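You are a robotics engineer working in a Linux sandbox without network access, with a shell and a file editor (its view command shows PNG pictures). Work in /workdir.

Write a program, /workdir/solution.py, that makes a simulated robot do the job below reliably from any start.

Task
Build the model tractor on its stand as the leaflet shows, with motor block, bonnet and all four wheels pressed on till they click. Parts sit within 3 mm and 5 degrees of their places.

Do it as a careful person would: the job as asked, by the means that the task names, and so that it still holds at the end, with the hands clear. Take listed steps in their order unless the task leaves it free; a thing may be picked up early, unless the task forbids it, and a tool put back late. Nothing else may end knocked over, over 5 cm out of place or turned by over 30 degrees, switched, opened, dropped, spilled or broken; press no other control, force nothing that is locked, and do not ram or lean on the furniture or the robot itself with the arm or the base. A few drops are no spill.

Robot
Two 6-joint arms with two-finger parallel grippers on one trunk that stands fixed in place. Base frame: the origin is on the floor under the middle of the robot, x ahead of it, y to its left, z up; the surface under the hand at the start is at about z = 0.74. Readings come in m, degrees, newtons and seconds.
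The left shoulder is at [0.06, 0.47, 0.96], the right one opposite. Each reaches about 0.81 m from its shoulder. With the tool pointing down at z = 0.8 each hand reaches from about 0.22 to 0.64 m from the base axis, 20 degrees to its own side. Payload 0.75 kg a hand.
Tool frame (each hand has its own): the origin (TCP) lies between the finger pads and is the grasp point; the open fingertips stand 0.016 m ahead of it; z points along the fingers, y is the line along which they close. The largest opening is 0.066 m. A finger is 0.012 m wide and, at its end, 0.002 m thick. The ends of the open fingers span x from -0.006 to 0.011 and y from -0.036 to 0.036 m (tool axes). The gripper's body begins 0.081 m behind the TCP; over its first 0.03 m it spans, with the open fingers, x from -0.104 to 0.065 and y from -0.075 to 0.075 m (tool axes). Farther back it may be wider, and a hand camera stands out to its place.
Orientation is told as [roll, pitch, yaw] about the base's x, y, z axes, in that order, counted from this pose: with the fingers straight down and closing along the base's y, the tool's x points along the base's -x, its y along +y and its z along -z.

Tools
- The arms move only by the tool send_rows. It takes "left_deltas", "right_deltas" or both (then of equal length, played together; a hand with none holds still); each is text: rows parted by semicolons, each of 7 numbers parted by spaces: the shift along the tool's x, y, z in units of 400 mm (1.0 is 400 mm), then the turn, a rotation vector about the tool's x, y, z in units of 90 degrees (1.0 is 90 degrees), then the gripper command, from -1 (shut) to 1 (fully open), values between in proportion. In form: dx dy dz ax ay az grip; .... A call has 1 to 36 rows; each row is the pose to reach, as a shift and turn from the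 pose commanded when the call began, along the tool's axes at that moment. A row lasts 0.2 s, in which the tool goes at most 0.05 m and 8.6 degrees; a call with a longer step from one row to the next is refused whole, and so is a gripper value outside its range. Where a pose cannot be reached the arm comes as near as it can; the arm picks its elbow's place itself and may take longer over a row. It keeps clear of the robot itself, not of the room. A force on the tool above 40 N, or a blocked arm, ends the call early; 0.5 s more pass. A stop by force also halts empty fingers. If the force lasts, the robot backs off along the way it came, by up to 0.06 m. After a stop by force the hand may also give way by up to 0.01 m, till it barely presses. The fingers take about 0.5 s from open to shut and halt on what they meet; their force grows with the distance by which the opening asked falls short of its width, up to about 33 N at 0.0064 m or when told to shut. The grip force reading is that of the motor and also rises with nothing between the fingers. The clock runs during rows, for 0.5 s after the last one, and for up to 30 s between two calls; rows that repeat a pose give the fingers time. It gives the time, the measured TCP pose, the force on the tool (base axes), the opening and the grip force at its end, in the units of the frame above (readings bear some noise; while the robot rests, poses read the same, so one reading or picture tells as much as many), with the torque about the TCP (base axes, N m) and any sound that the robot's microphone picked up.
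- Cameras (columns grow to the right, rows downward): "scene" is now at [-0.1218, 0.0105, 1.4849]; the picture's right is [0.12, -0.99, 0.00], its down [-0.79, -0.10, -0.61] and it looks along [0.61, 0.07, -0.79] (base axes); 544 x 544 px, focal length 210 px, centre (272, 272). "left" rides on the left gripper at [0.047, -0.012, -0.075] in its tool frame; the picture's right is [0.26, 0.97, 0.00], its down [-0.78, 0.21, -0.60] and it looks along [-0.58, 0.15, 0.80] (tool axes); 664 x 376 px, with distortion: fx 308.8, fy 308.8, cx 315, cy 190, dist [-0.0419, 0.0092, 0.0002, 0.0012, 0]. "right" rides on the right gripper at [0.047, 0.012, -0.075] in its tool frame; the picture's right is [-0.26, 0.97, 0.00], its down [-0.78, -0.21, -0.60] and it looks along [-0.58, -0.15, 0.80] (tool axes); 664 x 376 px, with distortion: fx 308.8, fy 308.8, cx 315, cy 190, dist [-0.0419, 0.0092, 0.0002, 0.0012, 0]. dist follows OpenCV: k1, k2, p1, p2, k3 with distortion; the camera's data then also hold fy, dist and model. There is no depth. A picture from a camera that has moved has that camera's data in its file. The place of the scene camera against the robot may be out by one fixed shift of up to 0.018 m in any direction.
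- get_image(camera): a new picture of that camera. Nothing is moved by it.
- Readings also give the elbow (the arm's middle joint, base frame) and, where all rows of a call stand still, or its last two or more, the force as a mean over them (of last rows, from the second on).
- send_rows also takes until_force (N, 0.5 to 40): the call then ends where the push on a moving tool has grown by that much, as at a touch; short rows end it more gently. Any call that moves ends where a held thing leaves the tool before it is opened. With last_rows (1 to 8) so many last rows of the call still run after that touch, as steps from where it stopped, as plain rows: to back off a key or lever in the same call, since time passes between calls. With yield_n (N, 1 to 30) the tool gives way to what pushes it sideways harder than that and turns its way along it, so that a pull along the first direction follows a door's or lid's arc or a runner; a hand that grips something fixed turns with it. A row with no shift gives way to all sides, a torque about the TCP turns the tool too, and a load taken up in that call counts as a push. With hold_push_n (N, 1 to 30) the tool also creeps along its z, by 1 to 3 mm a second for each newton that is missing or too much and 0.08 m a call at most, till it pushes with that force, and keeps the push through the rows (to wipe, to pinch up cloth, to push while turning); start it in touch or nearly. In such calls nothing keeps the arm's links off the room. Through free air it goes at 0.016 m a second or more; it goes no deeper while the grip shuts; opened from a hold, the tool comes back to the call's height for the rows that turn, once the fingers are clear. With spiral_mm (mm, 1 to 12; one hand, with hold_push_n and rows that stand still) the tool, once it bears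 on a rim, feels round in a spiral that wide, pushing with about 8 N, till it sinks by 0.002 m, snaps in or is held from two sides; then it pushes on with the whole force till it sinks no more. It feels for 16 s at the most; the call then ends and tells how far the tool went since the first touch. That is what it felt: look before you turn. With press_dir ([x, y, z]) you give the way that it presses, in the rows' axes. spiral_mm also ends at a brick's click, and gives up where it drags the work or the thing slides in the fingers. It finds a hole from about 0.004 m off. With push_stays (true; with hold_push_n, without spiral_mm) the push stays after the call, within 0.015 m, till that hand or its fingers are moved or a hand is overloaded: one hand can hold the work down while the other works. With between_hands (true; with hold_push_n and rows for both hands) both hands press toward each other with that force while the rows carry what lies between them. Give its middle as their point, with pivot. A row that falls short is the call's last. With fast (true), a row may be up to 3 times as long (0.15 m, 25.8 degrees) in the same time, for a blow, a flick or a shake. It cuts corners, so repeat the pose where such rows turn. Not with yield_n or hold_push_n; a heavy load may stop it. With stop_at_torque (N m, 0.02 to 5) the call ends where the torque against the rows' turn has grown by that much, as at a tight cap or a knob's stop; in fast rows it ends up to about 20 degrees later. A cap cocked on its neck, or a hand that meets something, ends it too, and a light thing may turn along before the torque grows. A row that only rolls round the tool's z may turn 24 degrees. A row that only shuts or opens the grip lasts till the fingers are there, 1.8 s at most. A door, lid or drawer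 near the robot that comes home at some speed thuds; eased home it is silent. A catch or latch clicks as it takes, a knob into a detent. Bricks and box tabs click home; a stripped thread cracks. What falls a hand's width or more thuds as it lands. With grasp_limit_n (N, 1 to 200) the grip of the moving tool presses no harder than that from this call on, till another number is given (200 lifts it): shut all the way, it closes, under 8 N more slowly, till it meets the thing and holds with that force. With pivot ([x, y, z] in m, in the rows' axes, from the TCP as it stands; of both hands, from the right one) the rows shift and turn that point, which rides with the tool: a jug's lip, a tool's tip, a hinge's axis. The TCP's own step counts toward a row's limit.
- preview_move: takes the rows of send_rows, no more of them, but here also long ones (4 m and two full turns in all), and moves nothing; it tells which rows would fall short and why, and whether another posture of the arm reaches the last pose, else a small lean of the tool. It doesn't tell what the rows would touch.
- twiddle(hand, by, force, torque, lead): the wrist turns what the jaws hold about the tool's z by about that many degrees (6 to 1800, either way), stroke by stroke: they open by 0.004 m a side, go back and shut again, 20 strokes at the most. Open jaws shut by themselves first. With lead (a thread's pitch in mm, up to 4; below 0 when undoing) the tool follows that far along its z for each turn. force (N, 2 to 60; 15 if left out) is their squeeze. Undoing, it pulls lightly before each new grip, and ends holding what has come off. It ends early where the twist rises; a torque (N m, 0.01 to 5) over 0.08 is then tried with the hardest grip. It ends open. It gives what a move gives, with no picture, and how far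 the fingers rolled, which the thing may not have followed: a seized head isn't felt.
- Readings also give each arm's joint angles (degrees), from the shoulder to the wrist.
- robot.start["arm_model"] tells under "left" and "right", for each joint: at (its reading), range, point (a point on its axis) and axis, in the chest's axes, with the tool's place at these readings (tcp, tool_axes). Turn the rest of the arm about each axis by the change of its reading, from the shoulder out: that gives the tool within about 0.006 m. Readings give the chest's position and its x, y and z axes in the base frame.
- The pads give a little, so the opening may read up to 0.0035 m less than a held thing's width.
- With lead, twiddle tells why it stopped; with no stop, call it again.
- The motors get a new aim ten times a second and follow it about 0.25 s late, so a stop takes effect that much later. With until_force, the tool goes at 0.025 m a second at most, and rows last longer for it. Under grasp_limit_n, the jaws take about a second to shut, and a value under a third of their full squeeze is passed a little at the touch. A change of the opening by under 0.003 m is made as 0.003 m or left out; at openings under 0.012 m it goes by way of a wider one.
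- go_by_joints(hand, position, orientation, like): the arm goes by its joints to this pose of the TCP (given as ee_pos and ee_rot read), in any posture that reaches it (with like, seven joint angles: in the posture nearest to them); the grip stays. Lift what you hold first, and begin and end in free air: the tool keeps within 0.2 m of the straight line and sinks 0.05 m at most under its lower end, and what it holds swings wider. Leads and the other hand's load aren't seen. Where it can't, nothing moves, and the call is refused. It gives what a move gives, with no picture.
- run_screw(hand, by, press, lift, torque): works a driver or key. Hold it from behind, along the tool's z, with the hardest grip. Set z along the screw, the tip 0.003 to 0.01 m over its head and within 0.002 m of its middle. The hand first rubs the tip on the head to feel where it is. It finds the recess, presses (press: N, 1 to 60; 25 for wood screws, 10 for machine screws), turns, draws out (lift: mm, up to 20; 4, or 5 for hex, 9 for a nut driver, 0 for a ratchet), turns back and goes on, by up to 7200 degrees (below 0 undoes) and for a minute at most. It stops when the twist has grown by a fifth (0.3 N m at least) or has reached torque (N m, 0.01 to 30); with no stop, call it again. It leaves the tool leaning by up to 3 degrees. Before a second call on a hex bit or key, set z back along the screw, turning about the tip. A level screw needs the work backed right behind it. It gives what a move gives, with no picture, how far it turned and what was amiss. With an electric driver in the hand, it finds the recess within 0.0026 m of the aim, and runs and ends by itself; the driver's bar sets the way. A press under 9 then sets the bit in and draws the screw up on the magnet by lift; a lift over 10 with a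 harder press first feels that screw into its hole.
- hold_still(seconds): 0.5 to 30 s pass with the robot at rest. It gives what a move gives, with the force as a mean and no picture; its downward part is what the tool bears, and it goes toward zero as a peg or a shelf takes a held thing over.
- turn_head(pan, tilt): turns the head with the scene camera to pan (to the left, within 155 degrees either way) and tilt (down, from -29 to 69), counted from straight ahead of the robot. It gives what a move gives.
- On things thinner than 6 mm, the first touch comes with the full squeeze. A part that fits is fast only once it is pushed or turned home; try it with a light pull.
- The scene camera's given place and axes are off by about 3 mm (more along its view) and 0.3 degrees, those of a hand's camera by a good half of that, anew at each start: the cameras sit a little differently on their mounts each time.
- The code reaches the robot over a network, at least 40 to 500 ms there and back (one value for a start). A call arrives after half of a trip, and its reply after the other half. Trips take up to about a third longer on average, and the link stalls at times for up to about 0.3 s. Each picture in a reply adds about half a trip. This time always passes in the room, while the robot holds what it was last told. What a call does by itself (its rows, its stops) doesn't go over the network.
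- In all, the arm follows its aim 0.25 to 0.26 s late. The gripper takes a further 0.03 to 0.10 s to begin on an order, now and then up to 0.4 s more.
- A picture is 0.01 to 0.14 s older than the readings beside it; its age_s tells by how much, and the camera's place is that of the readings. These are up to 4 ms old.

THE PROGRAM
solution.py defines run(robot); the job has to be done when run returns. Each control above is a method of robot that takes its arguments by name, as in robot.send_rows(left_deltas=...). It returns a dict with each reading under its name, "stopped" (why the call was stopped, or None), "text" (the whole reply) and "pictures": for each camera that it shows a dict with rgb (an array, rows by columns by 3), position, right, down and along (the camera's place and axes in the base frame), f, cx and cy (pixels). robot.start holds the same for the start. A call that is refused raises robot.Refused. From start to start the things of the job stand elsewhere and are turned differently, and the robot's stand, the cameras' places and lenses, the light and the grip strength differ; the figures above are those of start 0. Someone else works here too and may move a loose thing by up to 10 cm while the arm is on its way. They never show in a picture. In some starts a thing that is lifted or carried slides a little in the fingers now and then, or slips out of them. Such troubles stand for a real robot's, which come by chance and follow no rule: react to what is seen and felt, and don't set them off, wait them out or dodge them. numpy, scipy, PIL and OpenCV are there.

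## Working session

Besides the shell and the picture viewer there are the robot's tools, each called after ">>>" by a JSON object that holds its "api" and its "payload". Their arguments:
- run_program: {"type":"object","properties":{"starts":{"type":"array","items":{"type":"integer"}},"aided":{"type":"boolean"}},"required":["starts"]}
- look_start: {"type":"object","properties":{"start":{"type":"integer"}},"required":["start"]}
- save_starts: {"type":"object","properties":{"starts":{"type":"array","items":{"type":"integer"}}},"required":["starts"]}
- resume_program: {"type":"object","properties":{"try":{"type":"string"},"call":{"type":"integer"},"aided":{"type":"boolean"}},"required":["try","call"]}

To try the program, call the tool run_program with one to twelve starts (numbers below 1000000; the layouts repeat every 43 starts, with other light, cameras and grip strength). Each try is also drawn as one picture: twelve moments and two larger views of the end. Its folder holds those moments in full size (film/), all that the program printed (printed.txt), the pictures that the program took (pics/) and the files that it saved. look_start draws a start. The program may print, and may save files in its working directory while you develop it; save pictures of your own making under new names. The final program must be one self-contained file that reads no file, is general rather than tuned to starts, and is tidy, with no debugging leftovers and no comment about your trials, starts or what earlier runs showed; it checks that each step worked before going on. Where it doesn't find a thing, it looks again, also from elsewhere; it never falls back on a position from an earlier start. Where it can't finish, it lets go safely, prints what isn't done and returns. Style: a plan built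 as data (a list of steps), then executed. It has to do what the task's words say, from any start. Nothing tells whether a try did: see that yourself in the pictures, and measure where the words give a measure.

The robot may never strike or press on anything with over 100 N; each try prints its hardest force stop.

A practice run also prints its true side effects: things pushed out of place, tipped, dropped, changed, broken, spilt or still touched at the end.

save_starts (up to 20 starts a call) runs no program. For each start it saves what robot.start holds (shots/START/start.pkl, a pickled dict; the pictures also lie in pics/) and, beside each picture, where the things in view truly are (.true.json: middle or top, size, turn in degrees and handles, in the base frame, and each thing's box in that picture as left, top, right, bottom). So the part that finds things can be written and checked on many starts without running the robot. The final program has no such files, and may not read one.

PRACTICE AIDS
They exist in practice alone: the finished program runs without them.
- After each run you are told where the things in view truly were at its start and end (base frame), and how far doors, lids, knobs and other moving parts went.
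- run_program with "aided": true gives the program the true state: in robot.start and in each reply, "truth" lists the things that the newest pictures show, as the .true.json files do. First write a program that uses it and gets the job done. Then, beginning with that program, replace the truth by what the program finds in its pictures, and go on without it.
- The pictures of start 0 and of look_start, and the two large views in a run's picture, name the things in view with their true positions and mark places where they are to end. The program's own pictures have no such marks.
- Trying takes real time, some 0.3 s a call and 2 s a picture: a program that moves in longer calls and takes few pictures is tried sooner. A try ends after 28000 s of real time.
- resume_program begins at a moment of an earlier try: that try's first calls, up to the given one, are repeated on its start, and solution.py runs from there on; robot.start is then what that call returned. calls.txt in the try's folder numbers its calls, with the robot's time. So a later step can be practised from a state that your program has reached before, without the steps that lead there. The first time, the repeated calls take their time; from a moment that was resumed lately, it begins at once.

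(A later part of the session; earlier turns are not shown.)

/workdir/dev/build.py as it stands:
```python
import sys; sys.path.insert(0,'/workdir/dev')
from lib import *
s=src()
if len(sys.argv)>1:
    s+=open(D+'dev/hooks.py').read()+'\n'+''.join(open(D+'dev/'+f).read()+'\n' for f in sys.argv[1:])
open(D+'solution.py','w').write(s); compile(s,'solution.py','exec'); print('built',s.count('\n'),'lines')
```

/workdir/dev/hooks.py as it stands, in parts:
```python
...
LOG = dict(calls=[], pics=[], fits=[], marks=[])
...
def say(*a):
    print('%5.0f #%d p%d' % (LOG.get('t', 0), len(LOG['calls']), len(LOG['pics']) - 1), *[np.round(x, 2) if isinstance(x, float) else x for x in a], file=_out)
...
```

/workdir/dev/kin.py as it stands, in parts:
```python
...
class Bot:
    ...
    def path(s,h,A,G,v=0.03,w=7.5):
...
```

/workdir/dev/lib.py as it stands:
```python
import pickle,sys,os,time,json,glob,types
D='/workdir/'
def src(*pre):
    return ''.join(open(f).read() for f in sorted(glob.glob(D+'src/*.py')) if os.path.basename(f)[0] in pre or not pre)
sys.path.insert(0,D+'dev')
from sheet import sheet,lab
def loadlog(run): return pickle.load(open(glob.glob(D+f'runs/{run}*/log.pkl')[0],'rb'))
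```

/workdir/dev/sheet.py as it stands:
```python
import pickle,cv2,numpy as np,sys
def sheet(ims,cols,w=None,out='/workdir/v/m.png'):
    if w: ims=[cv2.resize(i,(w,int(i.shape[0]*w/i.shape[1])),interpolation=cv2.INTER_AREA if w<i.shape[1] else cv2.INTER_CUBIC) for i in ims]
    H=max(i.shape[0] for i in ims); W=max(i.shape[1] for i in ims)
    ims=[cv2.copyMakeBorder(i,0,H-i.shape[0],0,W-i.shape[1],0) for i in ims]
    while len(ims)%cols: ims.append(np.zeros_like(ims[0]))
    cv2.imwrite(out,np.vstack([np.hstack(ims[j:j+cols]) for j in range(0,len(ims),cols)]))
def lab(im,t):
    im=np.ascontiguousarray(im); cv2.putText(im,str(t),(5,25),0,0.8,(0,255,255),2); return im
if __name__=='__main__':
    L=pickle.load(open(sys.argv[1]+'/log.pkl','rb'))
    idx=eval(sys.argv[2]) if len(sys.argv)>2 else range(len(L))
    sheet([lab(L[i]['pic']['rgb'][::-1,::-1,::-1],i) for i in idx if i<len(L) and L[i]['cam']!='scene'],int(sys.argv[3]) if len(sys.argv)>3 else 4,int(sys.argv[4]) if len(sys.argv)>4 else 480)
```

>>> {"api": "run_program", "payload": {"starts": [5,8,20,35,3,39], "aided": true}}

```text
start 5: the program ran to its end; ended at 323 s after 165 calls; force stops 0; side effects: none; picture: runs/009_start5/film.png
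truly, at the start (base frame, m): tractor chassis on its stand middle [0.468, -0.015, 0.784], turned -90.0 degrees; radiator grille middle [0.538, 0.103, 0.748], turned -175.0 degrees; dash and fuel tank middle [0.256, 0.268, 0.755], turned 166.0 degrees; steering wheel middle [0.453, -0.182, 0.757], turned -90.0 degrees; exhaust stack middle [0.62, -0.219, 0.764], turned -41.0 degrees; air cleaner middle [0.498, -0.195, 0.76], turned 130.0 degrees; brown tractor seat middle [0.482, 0.142, 0.766], turned -72.0 degrees; roll bar middle [0.353, -0.182, 0.789], turned -90.0 degrees; front ballast middle [0.473, 0.264, 0.758], turned -71.0 degrees; mudguard middle [0.397, 0.284, 0.766], turned -89.0 degrees; mudguard middle [0.529, -0.142, 0.755], turned -90.0 degrees; grey motor block middle [0.587, 0.243, 0.763], turned -79.0 degrees; teal bonnet middle [0.594, -0.298, 0.76], turned -147.0 degrees; rear tractor wheel middle [0.461, 0.339, 0.791], turned 5.0 degrees; front tractor wheel middle [0.357, 0.334, 0.773], turned 3.0 degrees; rear tractor wheel middle [0.463, -0.361, 0.791], turned 5.0 degrees
truly, at the end (base frame, m): tractor chassis on its stand middle [0.468, -0.015, 0.784], turned -90.0 degrees; radiator grille middle [0.538, 0.103, 0.748], turned -175.0 degrees; dash and fuel tank middle [0.256, 0.268, 0.755], turned 166.0 degrees; steering wheel middle [0.453, -0.182, 0.757], turned -90.0 degrees; exhaust stack middle [0.62, -0.219, 0.764], turned -41.0 degrees; air cleaner middle [0.498, -0.195, 0.76], turned 130.0 degrees; brown tractor seat middle [0.482, 0.142, 0.766], turned -72.0 degrees; roll bar middle [0.353, -0.182, 0.789], turned -90.0 degrees; front ballast middle [0.473, 0.264, 0.758], turned -71.0 degrees; mudguard middle [0.397, 0.284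, 0.766], turned -89.0 degrees; mudguard middle [0.529, -0.142, 0.755], turned -90.0 degrees; grey motor block middle [0.587, 0.243, 0.763], turned -79.0 degrees; teal bonnet middle [0.594, -0.298, 0.76], turned -147.0 degrees; rear tractor wheel middle [0.461, 0.339, 0.791], turned 5.0 degrees; front tractor wheel middle [0.357, 0.334, 0.773], turned 3.0 degrees; rear tractor wheel middle [0.463, -0.361, 0.791], turned 5.0 degrees
truly, parts that move: left front tractor axle turns from 0 (shut) to 360 (open) degrees: -0 at the start, -0 to -0 on the way, -0 at the end; right front tractor axle turns from 0 (shut) to 360 (open) degrees: -0 at the start, -0 to -0 on the way, -0 at the end; right rear tractor axle turns from 0 (shut) to 360 (open) degrees: 0 at the start, 0 to 0 on the way, 0 at the end; left rear tractor axle turns from 0 (shut) to 360 (open) degrees: 0 at the start, 0 to 0 on the way, 0 at the end

start 8: the program ran to its end; ended at 317 s after 165 calls; force stops 0; side effects: none; picture: runs/009_start8/film.png
truly, at the start (base frame, m): tractor chassis on its stand middle [0.439, 0.023, 0.784], turned -91.0 degrees; radiator grille middle [0.601, 0.143, 0.761], turned 111.0 degrees; dash and fuel tank middle [0.367, 0.436, 0.762], turned -101.0 degrees; steering wheel middle [0.551, -0.134, 0.757], turned -28.0 degrees; exhaust stack middle [0.674, -0.119, 0.746], turned 90.0 degrees; air cleaner middle [0.504, -0.223, 0.76], turned 16.0 degrees; brown tractor seat middle [0.57, 0.286, 0.766], turned 139.0 degrees; roll bar middle [0.403, -0.132, 0.789], turned -90.0 degrees; front ballast middle [0.417, 0.149, 0.755], turned 59.0 degrees; mudguard middle [0.495, 0.181, 0.766], turned -117.0 degrees; mudguard middle [0.461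, -0.243, 0.766], turned -9.0 degrees; grey motor block middle [0.643, 0.299, 0.763], turned 171.0 degrees; teal bonnet middle [0.667, -0.211, 0.757], turned -43.0 degrees; rear tractor wheel middle [0.531, 0.376, 0.791], turned -1.0 degrees; front tractor wheel middle [0.426, 0.375, 0.773], turned -1.0 degrees; rear tractor wheel middle [0.513, -0.311, 0.791], turned 4.0 degrees
truly, at the end (base frame, m): tractor chassis on its stand middle [0.439, 0.023, 0.784], turned -91.0 degrees; radiator grille middle [0.601, 0.143, 0.761], turned 111.0 degrees; dash and fuel tank middle [0.367, 0.436, 0.762], turned -101.0 degrees; steering wheel middle [0.551, -0.134, 0.757], turned -28.0 degrees; exhaust stack middle [0.674, -0.119, 0.746], turned 90.0 degrees; air cleaner middle [0.504, -0.223, 0.76], turned 16.0 degrees; brown tractor seat middle [0.57, 0.286, 0.766], turned 139.0 degrees; roll bar middle [0.403, -0.132, 0.789], turned -90.0 degrees; mudguard middle [0.495, 0.181, 0.766], turned -117.0 degrees; mudguard middle [0.461, -0.243, 0.766], turned -9.0 degrees; grey motor block middle [0.643, 0.299, 0.763], turned 171.0 degrees; teal bonnet middle [0.667, -0.211, 0.757], turned -43.0 degrees; rear tractor wheel middle [0.531, 0.376, 0.791], turned -1.0 degrees; front tractor wheel middle [0.426, 0.375, 0.773], turned -1.0 degrees; rear tractor wheel middle [0.513, -0.311, 0.791], turned 4.0 degrees; front tractor wheel middle [0.408, -0.307, 0.773], turned 2.0 degrees

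start 20: the program ran to its end; ended at 324 s after 161 calls; force stops 0; side effects: none; picture: runs/009_start20/film.png
truly, at the start (base frame, m): tractor chassis on its stand middle [0.482, -0.04, 0.784], turned -92.0 degrees; radiator grille middle [0.455, 0.141, 0.764], turned 19.0 degrees; dash and fuel tank middle [0.467, 0.291, 0.771], turned 156.0 degrees; steering wheel middle [0.461, -0.263, 0.757], turned 3.0 degrees; exhaust stack middle [0.551, -0.143, 0.773], turned 8.0 degrees; air cleaner middle [0.502, -0.159, 0.76], turned 88.0 degrees; brown tractor seat middle [0.359, 0.098, 0.762], turned -7.0 degrees; roll bar middle [0.353, -0.182, 0.789], turned -90.0 degrees; front ballast middle [0.331, 0.195, 0.758], turned 48.0 degrees; mudguard middle [0.298, 0.114, 0.766], turned -179.0 degrees; mudguard middle [0.316, -0.195, 0.766], turned 8.0 degrees; grey motor block middle [0.619, 0.241, 0.755], turned 41.0 degrees; teal bonnet middle [0.609, -0.285, 0.758], turned -22.0 degrees; rear tractor wheel middle [0.454, 0.333, 0.791], turned 2.0 degrees; front tractor wheel middle [0.349, 0.329, 0.773], turned 1.0 degrees; rear tractor wheel middle [0.463, -0.361, 0.791], turned 3.0 degrees
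truly, at the end (base frame, m): tractor chassis on its stand middle [0.482, -0.04, 0.784], turned -92.0 degrees; dash and fuel tank middle [0.467, 0.291, 0.771], turned 156.0 degrees; steering wheel middle [0.461, -0.263, 0.757], turned 3.0 degrees; exhaust stack middle [0.551, -0.143, 0.773], turned 8.0 degrees; air cleaner middle [0.502, -0.159, 0.76], turned 88.0 degrees; brown tractor seat middle [0.359, 0.098, 0.762], turned -7.0 degrees; roll bar middle [0.353, -0.182, 0.789], turned -90.0 degrees; front ballast middle [0.331, 0.195, 0.758], turned 48.0 degrees; mudguard middle [0.298, 0.114, 0.766], turned -179.0 degrees; mudguard middle [0.316, -0.195, 0.766], turned 8.0 degrees; grey motor block middle [0.619, 0.241, 0.755], turned 41.0 degrees; teal bonnet middle [0.609, -0.285, 0.758], turned -22.0 degrees; rear tractor wheel middle [0.454, 0.333, 0.791], turned 2.0 degrees; front tractor wheel middle [0.349, 0.329, 0.773], turned 1.0 degrees; rear tractor wheel middle [0.463, -0.361, 0.791], turned 3.0 degrees; front tractor wheel middle [0.358, -0.357, 0.773], turned 2.0 degrees

start 35: the program ran to its end; ended at 316 s after 165 calls; force stops 0; side effects: none; picture: runs/009_start35/film.png
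truly, at the start (base frame, m): tractor chassis on its stand middle [0.392, 0.025, 0.784], turned -85.0 degrees; radiator grille middle [0.499, 0.314, 0.764], turned 95.0 degrees; dash and fuel tank middle [0.28, 0.344, 0.75], turned 119.0 degrees; steering wheel middle [0.453, -0.132, 0.757], turned -90.0 degrees; exhaust stack middle [0.559, -0.11, 0.773], turned -4.0 degrees; air cleaner middle [0.528, -0.174, 0.76], turned 115.0 degrees; brown tractor seat middle [0.382, 0.458, 0.749], turned 165.0 degrees; roll bar middle [0.353, -0.132, 0.789], turned -90.0 degrees; front ballast middle [0.534, 0.152, 0.758], turned 108.0 degrees; mudguard middle [0.391, 0.305, 0.766], turned -67.0 degrees; mudguard middle [0.318, -0.225, 0.766], turned 52.0 degrees; grey motor block middle [0.642, 0.306, 0.754], turned 155.0 degrees; teal bonnet middle [0.591, -0.224, 0.76], turned -3.0 degrees; rear tractor wheel middle [0.475, 0.372, 0.791], turned 2.0 degrees; front tractor wheel middle [0.37, 0.367, 0.773], turned 1.0 degrees; rear tractor wheel middle [0.463, -0.311, 0.791], turned 4.0 degrees
truly, at the end (base frame, m): tractor chassis on its stand middle [0.392, 0.025, 0.784], turned -85.0 degrees; radiator grille middle [0.499, 0.314, 0.764], turned 95.0 degrees; dash and fuel tank middle [0.28, 0.344, 0.75], turned 119.0 degrees; steering wheel middle [0.453, -0.132, 0.757], turned -90.0 degrees; exhaust stack middle [0.559, -0.11, 0.773], turned -4.0 degrees; air cleaner middle [0.528, -0.174, 0.76], turned 115.0 degrees; brown tractor seat middle [0.382, 0.458, 0.749], turned 165.0 degrees; roll bar middle [0.353, -0.132, 0.789], turned -90.0 degrees; front ballast middle [0.534, 0.152, 0.758], turned 108.0 degrees; mudguard middle [0.391, 0.305, 0.766], turned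 -67.0 degrees; mudguard middle [0.318, -0.225, 0.766], turned 52.0 degrees; grey motor block middle [0.642, 0.306, 0.754], turned 155.0 degrees; teal bonnet middle [0.591, -0.224, 0.76], turned -3.0 degrees; rear tractor wheel middle [0.475, 0.372, 0.791], turned 2.0 degrees; front tractor wheel middle [0.37, 0.367, 0.773], turned 1.0 degrees; rear tractor wheel middle [0.463, -0.311, 0.791], turned 4.0 degrees

start 3: the program ran to its end; ended at 312 s after 161 calls; force stops 0; side effects: none; picture: runs/009_start3/film.png
truly, at the start (base frame, m): tractor chassis on its stand middle [0.543, 0.013, 0.784], turned 84.0 degrees; radiator grille middle [0.397, 0.112, 0.764], turned 67.0 degrees; dash and fuel tank middle [0.557, 0.236, 0.771], turned 61.0 degrees; steering wheel middle [0.532, -0.171, 0.757], turned 53.0 degrees; exhaust stack middle [0.637, -0.121, 0.764], turned -110.0 degrees; air cleaner middle [0.507, -0.23, 0.76], turned -115.0 degrees; brown tractor seat middle [0.436, 0.271, 0.766], turned -34.0 degrees; roll bar middle [0.403, -0.182, 0.789], turned -90.0 degrees; front ballast middle [0.346, 0.162, 0.758], turned -5.0 degrees; mudguard middle [0.366, 0.275, 0.766], turned -91.0 degrees; mudguard middle [0.356, -0.276, 0.766], turned 12.0 degrees; grey motor block middle [0.607, 0.313, 0.763], turned 135.0 degrees; teal bonnet middle [0.601, -0.25, 0.76], turned 73.0 degrees; rear tractor wheel middle [0.503, 0.329, 0.791], turned 6.0 degrees; front tractor wheel middle [0.398, 0.322, 0.773], turned 4.0 degrees; rear tractor wheel middle [0.513, -0.361, 0.791], turned 3.0 degrees
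truly, at the end (base frame, m): tractor chassis on its stand middle [0.543, 0.013, 0.784], turned 84.0 degrees; radiator grille middle [0.397, 0.112, 0.764], turned 67.0 degrees; dash and fuel tank middle [0.557, 0.236, 0.771], turned 61.0 degrees; steering wheel middle [0.532, -0.171, 0.757], turned 53.0 degrees; exhaust stack middle [0.637, -0.121, 0.764], turned -110.0 degrees; air cleaner middle [0.507, -0.23, 0.76], turned -115.0 degrees; brown tractor seat middle [0.436, 0.271, 0.766], turned -34.0 degrees; roll bar middle [0.403, -0.182, 0.789], turned -90.0 degrees; front ballast middle [0.346, 0.162, 0.758], turned -5.0 degrees; mudguard middle [0.366, 0.275, 0.766], turned -91.0 degrees; mudguard middle [0.356, -0.276, 0.766], turned 12.0 degrees; grey motor block middle [0.607, 0.313, 0.763], turned 135.0 degrees; teal bonnet middle [0.601, -0.25, 0.76], turned 73.0 degrees; rear tractor wheel middle [0.503, 0.329, 0.791], turned 6.0 degrees; front tractor wheel middle [0.398, 0.322, 0.773], turned 4.0 degrees; rear tractor wheel middle [0.513, -0.361, 0.791], turned 3.0 degrees

start 39: the program ran to its end; ended at 332 s after 163 calls; force stops 0; side effects: none; picture: runs/009_start39/film.png
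truly, at the start (base frame, m): tractor chassis on its stand middle [0.418, 0.035, 0.784], turned -90.0 degrees; radiator grille middle [0.431, 0.194, 0.764], turned 160.0 degrees; dash and fuel tank middle [0.406, 0.431, 0.767], turned 46.0 degrees; steering wheel middle [0.405, -0.139, 0.757], turned -60.0 degrees; exhaust stack middle [0.584, -0.117, 0.764], turned -11.0 degrees; air cleaner middle [0.451, -0.265, 0.76], turned -132.0 degrees; brown tractor seat middle [0.344, 0.163, 0.766], turned 82.0 degrees; roll bar middle [0.304, -0.129, 0.789], turned -88.0 degrees; front ballast middle [0.447, 0.294, 0.758], turned -50.0 degrees; mudguard middle [0.296, 0.446, 0.751], turned 97.0 degrees; mudguard middle [0.307, -0.228, 0.766], turned -88.0 degrees; grey motor block middle [0.539, 0.326, 0.76], turned -3.0 degrees; teal bonnet middle [0.53, -0.214, 0.76], turned 155.0 degrees; rear tractor wheel middle [0.396, 0.377, 0.791], turned 2.0 degrees; front tractor wheel middle [0.29, 0.378, 0.773], turned 0.0 degrees; rear tractor wheel middle [0.42, -0.304, 0.791], turned 7.0 degrees
truly, at the end (base frame, m): tractor chassis on its stand middle [0.418, 0.035, 0.784], turned -90.0 degrees; radiator grille middle [0.431, 0.194, 0.764], turned 160.0 degrees; dash and fuel tank middle [0.406, 0.431, 0.767], turned 46.0 degrees; steering wheel middle [0.405, -0.139, 0.757], turned -60.0 degrees; exhaust stack middle [0.584, -0.117, 0.764], turned -11.0 degrees; air cleaner middle [0.451, -0.265, 0.76], turned -132.0 degrees; brown tractor seat middle [0.344, 0.163, 0.766], turned 82.0 degrees; roll bar middle [0.304, -0.129, 0.789], turned -88.0 degrees; front ballast middle [0.447, 0.294, 0.758], turned -50.0 degrees; mudguard middle [0.296, 0.446, 0.751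], turned 97.0 degrees; mudguard middle [0.307, -0.228, 0.766], turned -88.0 degrees; grey motor block middle [0.539, 0.326, 0.76], turned -3.0 degrees; teal bonnet middle [0.53, -0.214, 0.76], turned 155.0 degrees; rear tractor wheel middle [0.396, 0.377, 0.791], turned 2.0 degrees; front tractor wheel middle [0.29, 0.378, 0.773], turned 0.0 degrees; rear tractor wheel middle [0.42, -0.304, 0.791], turned 7.0 degrees
truly, parts that move: right front tractor axle turns from 0 (shut) to 360 (open) degrees: -0 at the start, -0 to -0 on the way, -0 at the end; left front tractor axle turns from 0 (shut) to 360 (open) degrees: -0 at the start, -0 to -0 on the way, -0 at the end; left rear tractor axle turns from 0 (shut) to 360 (open) degrees: 0 at the start, 0 to 0 on the way, 0 at the end; right rear tractor axle turns from 0 (shut) to 360 (open) degrees: 0 at the start, 0 to 0 on the way, 0 at the end
```

```bash
cd /workdir
tail -qn1 runs/009_*/dev.txt; grep -h -v arrive runs/009_start5/dev.txt | head -24 | cut -c1-170;  grep -E "arrive|  on" runs/009_start5/dev.txt | cut -c14-150 | head -24
```

```text
  324 #161 p53 real 437.73 cpu 16.84
  312 #161 p53 real 429.23 cpu 16.82
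  316 #165 p55 real 441.21 cpu 17.44
  331 #163 p54 real 451.89 cpu 16.73
  323 #165 p55 real 440.83 cpu 17.28
  317 #165 p55 real 445.78 cpu 19.43
    4 #3 p0   saw fingers sup 0.6 360 inno [ 3.7  0.1 -2.5] [-0.   0.1 -0. ]
    4 #3 p0   saw chassis sup 0.47 755 inno [ 1.6 -0.5  1.9] [ 0.6  2.  -0. ]
    9 #5 p1   saw chassis sup 0.41 939 inno [-0.4  1.4  0.4] [ 0.2 -0.3  0.1]
   12 #7 p2   saw chassis sup 0.41 920 inno [ 0.9  1.  -0.4] [ 0.1 -0.1 -0. ]
   16 #9 p3   saw chassis sup 0.45 901 inno [-1.  -1.2  0.5] [-0.3  0.2  0. ]
   18 #11 p4   saw chassis sup 0.46 785 inno [-0.6 -0.5  0.9] [-0.1  0.   0. ]
   22 #13 p5   saw chassis sup 0.45 782 inno [ 0.2 -0.9  0. ] [-0.1 -0.1  0.1]
   22 #13 p5 left [[-0.09 -0.06 -0.2   1.1   1.67 -0.99]
 [ 0.01  0.03 -0.    0.06 -0.14 -0.09]] [461.88 -18.48 739.99] 179.57 [0.99 1.   0.97]
   29 #16 p6   saw fingers sup 0.61 384 inno [ 0.9 -0.1 -0.3] [ 0.1  0.1 -0. ]
   29 #16 p6   saw chassis sup 0.47 704 inno [-3.7  3.9 -6.8] [ 0.4 -2.   0.5]
   33 #18 p7   saw chassis sup 0.46 878 inno [ 0.3 -2.2  0.9] [-0.2 -0.2  0. ]
   36 #20 p8   saw chassis sup 0.43 936 inno [-0.5  0.1  0.5] [0.1 0.1 0.1]
   40 #22 p9   saw chassis sup 0.4 889 inno [ 0.6 -1.9  0.4] [-0.2 -0.2  0. ]
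   44 #24 p10   saw chassis sup 0.45 777 inno [-1.7  1.2  2. ] [ 0.3  0.2 -0.2]
   48 #26 p11   saw chassis sup 0.44 845 inno [1.4 0.3 0.9] [ 0.1 -0.2  0. ]
   48 #26 p11 right [[-1.17 -0.3   0.19  1.52 -1.56 -0.77]
 [ 0.01  0.11  0.02  0.08 -0.28 -0.04]] [469.58 -12.44 739.95] -179.49 [1.02 1.   0.96]
   48 #26 p11 [([0.468, -0.015, 0.784], -90.0)]
  131 #78 p33    on [1.29 0.95 1.6 ]
  132 #79 p33    on [0.46 1.15 2.09]
  165 #86 p33    on [-0.82  0.04 -1.42]
  166 #87 p33    on [-0.14  0.77 -0.2 ]
  182 #94 p33    on [0.89 0.34 1.69]
 arrive 1 10 [ 0.52 -0.85 -3.62] [ 0.02 -0.42  0.06 -0.31 -0.08 -0.15] [0. 0. 0. 0. 0. 0.]
 arrive 1 10 [-0.7  -0.51  1.89] [ 0.    0.41 -0.37  0.08  0.12  0.38] [ 0.02 -0.42  0.06 -0.31 -0.08 -0.15]
 arrive 1 10 [ 1.61 -0.27 -0.4 ] [-0.18 -0.1   0.09  0.05  0.12  0.02] [ 0.02 -0.18 -0.17 -0.26 -0.01  0.08]
 arrive 1 10 [ 1.21 -0.19  0.19] [-0.17 -0.07  0.17  0.15 -0.02 -0.11] [ 0.02 -0.18 -0.17 -0.26 -0.01  0.08]
 arrive 1 10 [ 1.32 -0.09  1.18] [-0.13 -0.21  0.62  0.05 -0.52  0.02] [ 0.02 -0.18 -0.17 -0.26 -0.01  0.08]
 arrive 1 10 [1.4  0.23 1.61] [-0.07 -0.13  0.53 -0.1  -0.35 -0.38] [ 0.02 -0.18 -0.17 -0.26 -0.01  0.08]
    on [1.29 0.95 1.6 ]
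    on [0.46 1.15 2.09]
 arrive 1 4 [ 0.21 -0.77 -0.7 ] [ 0.02 -0.02 -0.11 -0.24 -0.01 -0.09] [0. 0. 0. 0. 0. 0.]
 arrive 1 4 [ 0.33 -0.19 -2.26] [-0.1  -0.48  0.48  0.19 -0.44  0.06] [ 0.02 -0.02 -0.11 -0.24 -0.01 -0.09]
 arrive 1 4 [ 0.98  0.93 -0.09] [-0.03 -0.17  0.27 -0.02  0.08 -0.12] [-0.04 -0.31  0.17 -0.13 -0.27 -0.05]
 arrive 1 4 [ 0.01 -0.48 -0.92] [ 0.03 -0.13  0.05 -0.16 -0.15  0.09] [-0.04 -0.31  0.17 -0.13 -0.27 -0.05]
 arrive 1 4 [0.08 0.82 0.51] [ 0.07 -0.1   0.27 -0.1  -0.11  0.29] [-0.04 -0.31  0.17 -0.13 -0.27 -0.05]
 arrive 1 4 [0.08 0.92 0.2 ] [ 0.02 -0.09  0.2   0.06  0.01  0.01] [-0.04 -0.31  0.17 -0.13 -0.27 -0.05]
    on [-0.82  0.04 -1.42]
    on [-0.14  0.77 -0.2 ]
 arrive 0 10 [ 0.31 -0.76 -1.51] [ 0.04 -0.15 -0.03 -0.3  -0.06  0.04] [0. 0. 0. 0. 0. 0.]
 arrive 0 10 [-0.3   0.9  -0.64] [ 0.03 -0.42  0.66  0.17 -0.54 -0.04] [ 0.04 -0.15 -0.03 -0.3  -0.06  0.04]
 arrive 0 10 [-0.61 -0.58 -1.61] [-0.01  0.24 -0.75  0.05  0.65 -0.15] [ 0.05 -0.4   0.37 -0.2  -0.39  0.02]
 arrive 0 10 [0.78 0.92 0.4 ] [-0.04 -0.16  0.37  0.07 -0.07 -0.17] [ 0.05 -0.4   0.37 -0.2  -0.39  0.02]
 arrive 0 10 [ 0.58  0.23 -0.99] [-0.05  0.05 -0.31  0.02  0.53 -0.12] [ 0.05 -0.4   0.37 -0.2  -0.39  0.02]
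 arrive 0 10 [1.1  0.52 1.4 ] [-0.05 -0.22  0.67 -0.03 -0.47 -0.19] [ 0.05 -0.4   0.37 -0.2  -0.39  0.02]
    on [0.89 0.34 1.69]
    on [0.59 0.06 0.48]
```

```bash
cd /workdir; cat > dev/h3.py <<'E'
import re,glob,numpy as np,collections
np.set_printoptions(precision=2,suppress=True)
S=collections.defaultdict(list)
for f in glob.glob('runs/009_*/dev.txt'):
    L=[l for l in open(f) if 'arrive' in l or '  on ' in l]
    for i in range(0,len(L),8):
        v=[np.array(re.search(r'\[(.*?)\]',l).group(1).split(),float) for l in L[i:i+8]]; k=tuple(L[i].split()[4:6]); S[k].append(v)
for k,v in S.items():
    v=np.array(v); print(k,len(v),'first',np.sqrt((v[:,0]**2).mean(0)),'later rms',np.sqrt((v[:,2:6]**2).mean((0,1))),'repeat sd',v[:,3:6].std(1,ddof=1).mean(0),'drift4',np.sqrt(((v[:,6]-v[:,5])**2).mean(0)),'drift8',np.sqrt(((v[:,7]-v[:,5])**2).mean(0)))
E
python3 dev/h3.py; grep -h -E "Trace|Error|no |fail" runs/009_*/dev.txt | head; cat > dev/sh2.py <<'E'
import sys; sys.path.insert(0,'/workdir/dev')
from lib import *
import numpy as np
L=loadlog(sys.argv[1])['pics']; idx=eval(sys.argv[2])
sheet([lab((255*(L[i]['pic']['rgb'][::-1,::-1,::-1]/255)**.75).astype(np.uint8),i) for i in idx if i<len(L)],int(sys.argv[3]),int(sys.argv[4]))
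E
python3 dev/sh2.py 009_start8 "[i for i,p in enumerate(L) if p.get('tag')=='survey']" 3 600
```

```text
('1', '10') 12 first [1.02 0.99 1.48] later rms [0.65 0.75 0.87] repeat sd [0.35 0.53 0.74] drift4 [0.71 0.51 1.57] drift8 [0.79 0.58 1.66]
('1', '4') 12 first [0.95 0.85 1.52] later rms [0.56 0.71 0.95] repeat sd [0.45 0.36 0.77] drift4 [0.42 0.48 1.16] drift8 [0.51 0.45 1.22]
('0', '10') 12 first [0.75 0.55 1.16] later rms [0.72 0.6  0.8 ] repeat sd [0.3  0.44 0.49] drift4 [0.34 0.45 0.75] drift8 [0.36 0.46 1.43]
    4 #3 p0   saw fingers sup 0.57 376 inno [-0.7 -0.1  0.3] [0.1 0.1 0.1]
    4 #3 p0   saw chassis sup 0.43 759 inno [-1.8  0.  -6. ] [ 0.  -2.3  0. ]
    9 #5 p1   saw chassis sup 0.37 942 inno [0.9 1.1 0.6] [ 0.1 -0.3 -0.1]
   12 #7 p2   saw chassis sup 0.37 896 inno [ 1.2  0.4 -0.6] [-0.  -0.2  0. ]
   16 #9 p3   saw chassis sup 0.41 908 inno [-0.5 -0.3  1.2] [ 0.   0.1 -0. ]
   18 #11 p4   saw chassis sup 0.45 769 inno [-0.9  0.8  1.5] [-0.   0.1 -0.1]
   22 #13 p5   saw chassis sup 0.42 797 inno [-0.  -0.2  0.5] [0.  0.1 0.1]
   29 #16 p6   saw fingers sup 0.61 396 inno [-0.8 -1.1  2.1] [ 0.  0. -0.]
   29 #16 p6   saw chassis sup 0.4 694 inno [ 5.3 -8.1 -0. ] [-1.8  1.7 -0.2]
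   33 #18 p7   saw chassis sup 0.44 863 inno [ 0.8 -2.2  0.3] [-0.1  0.1  0.1]
```

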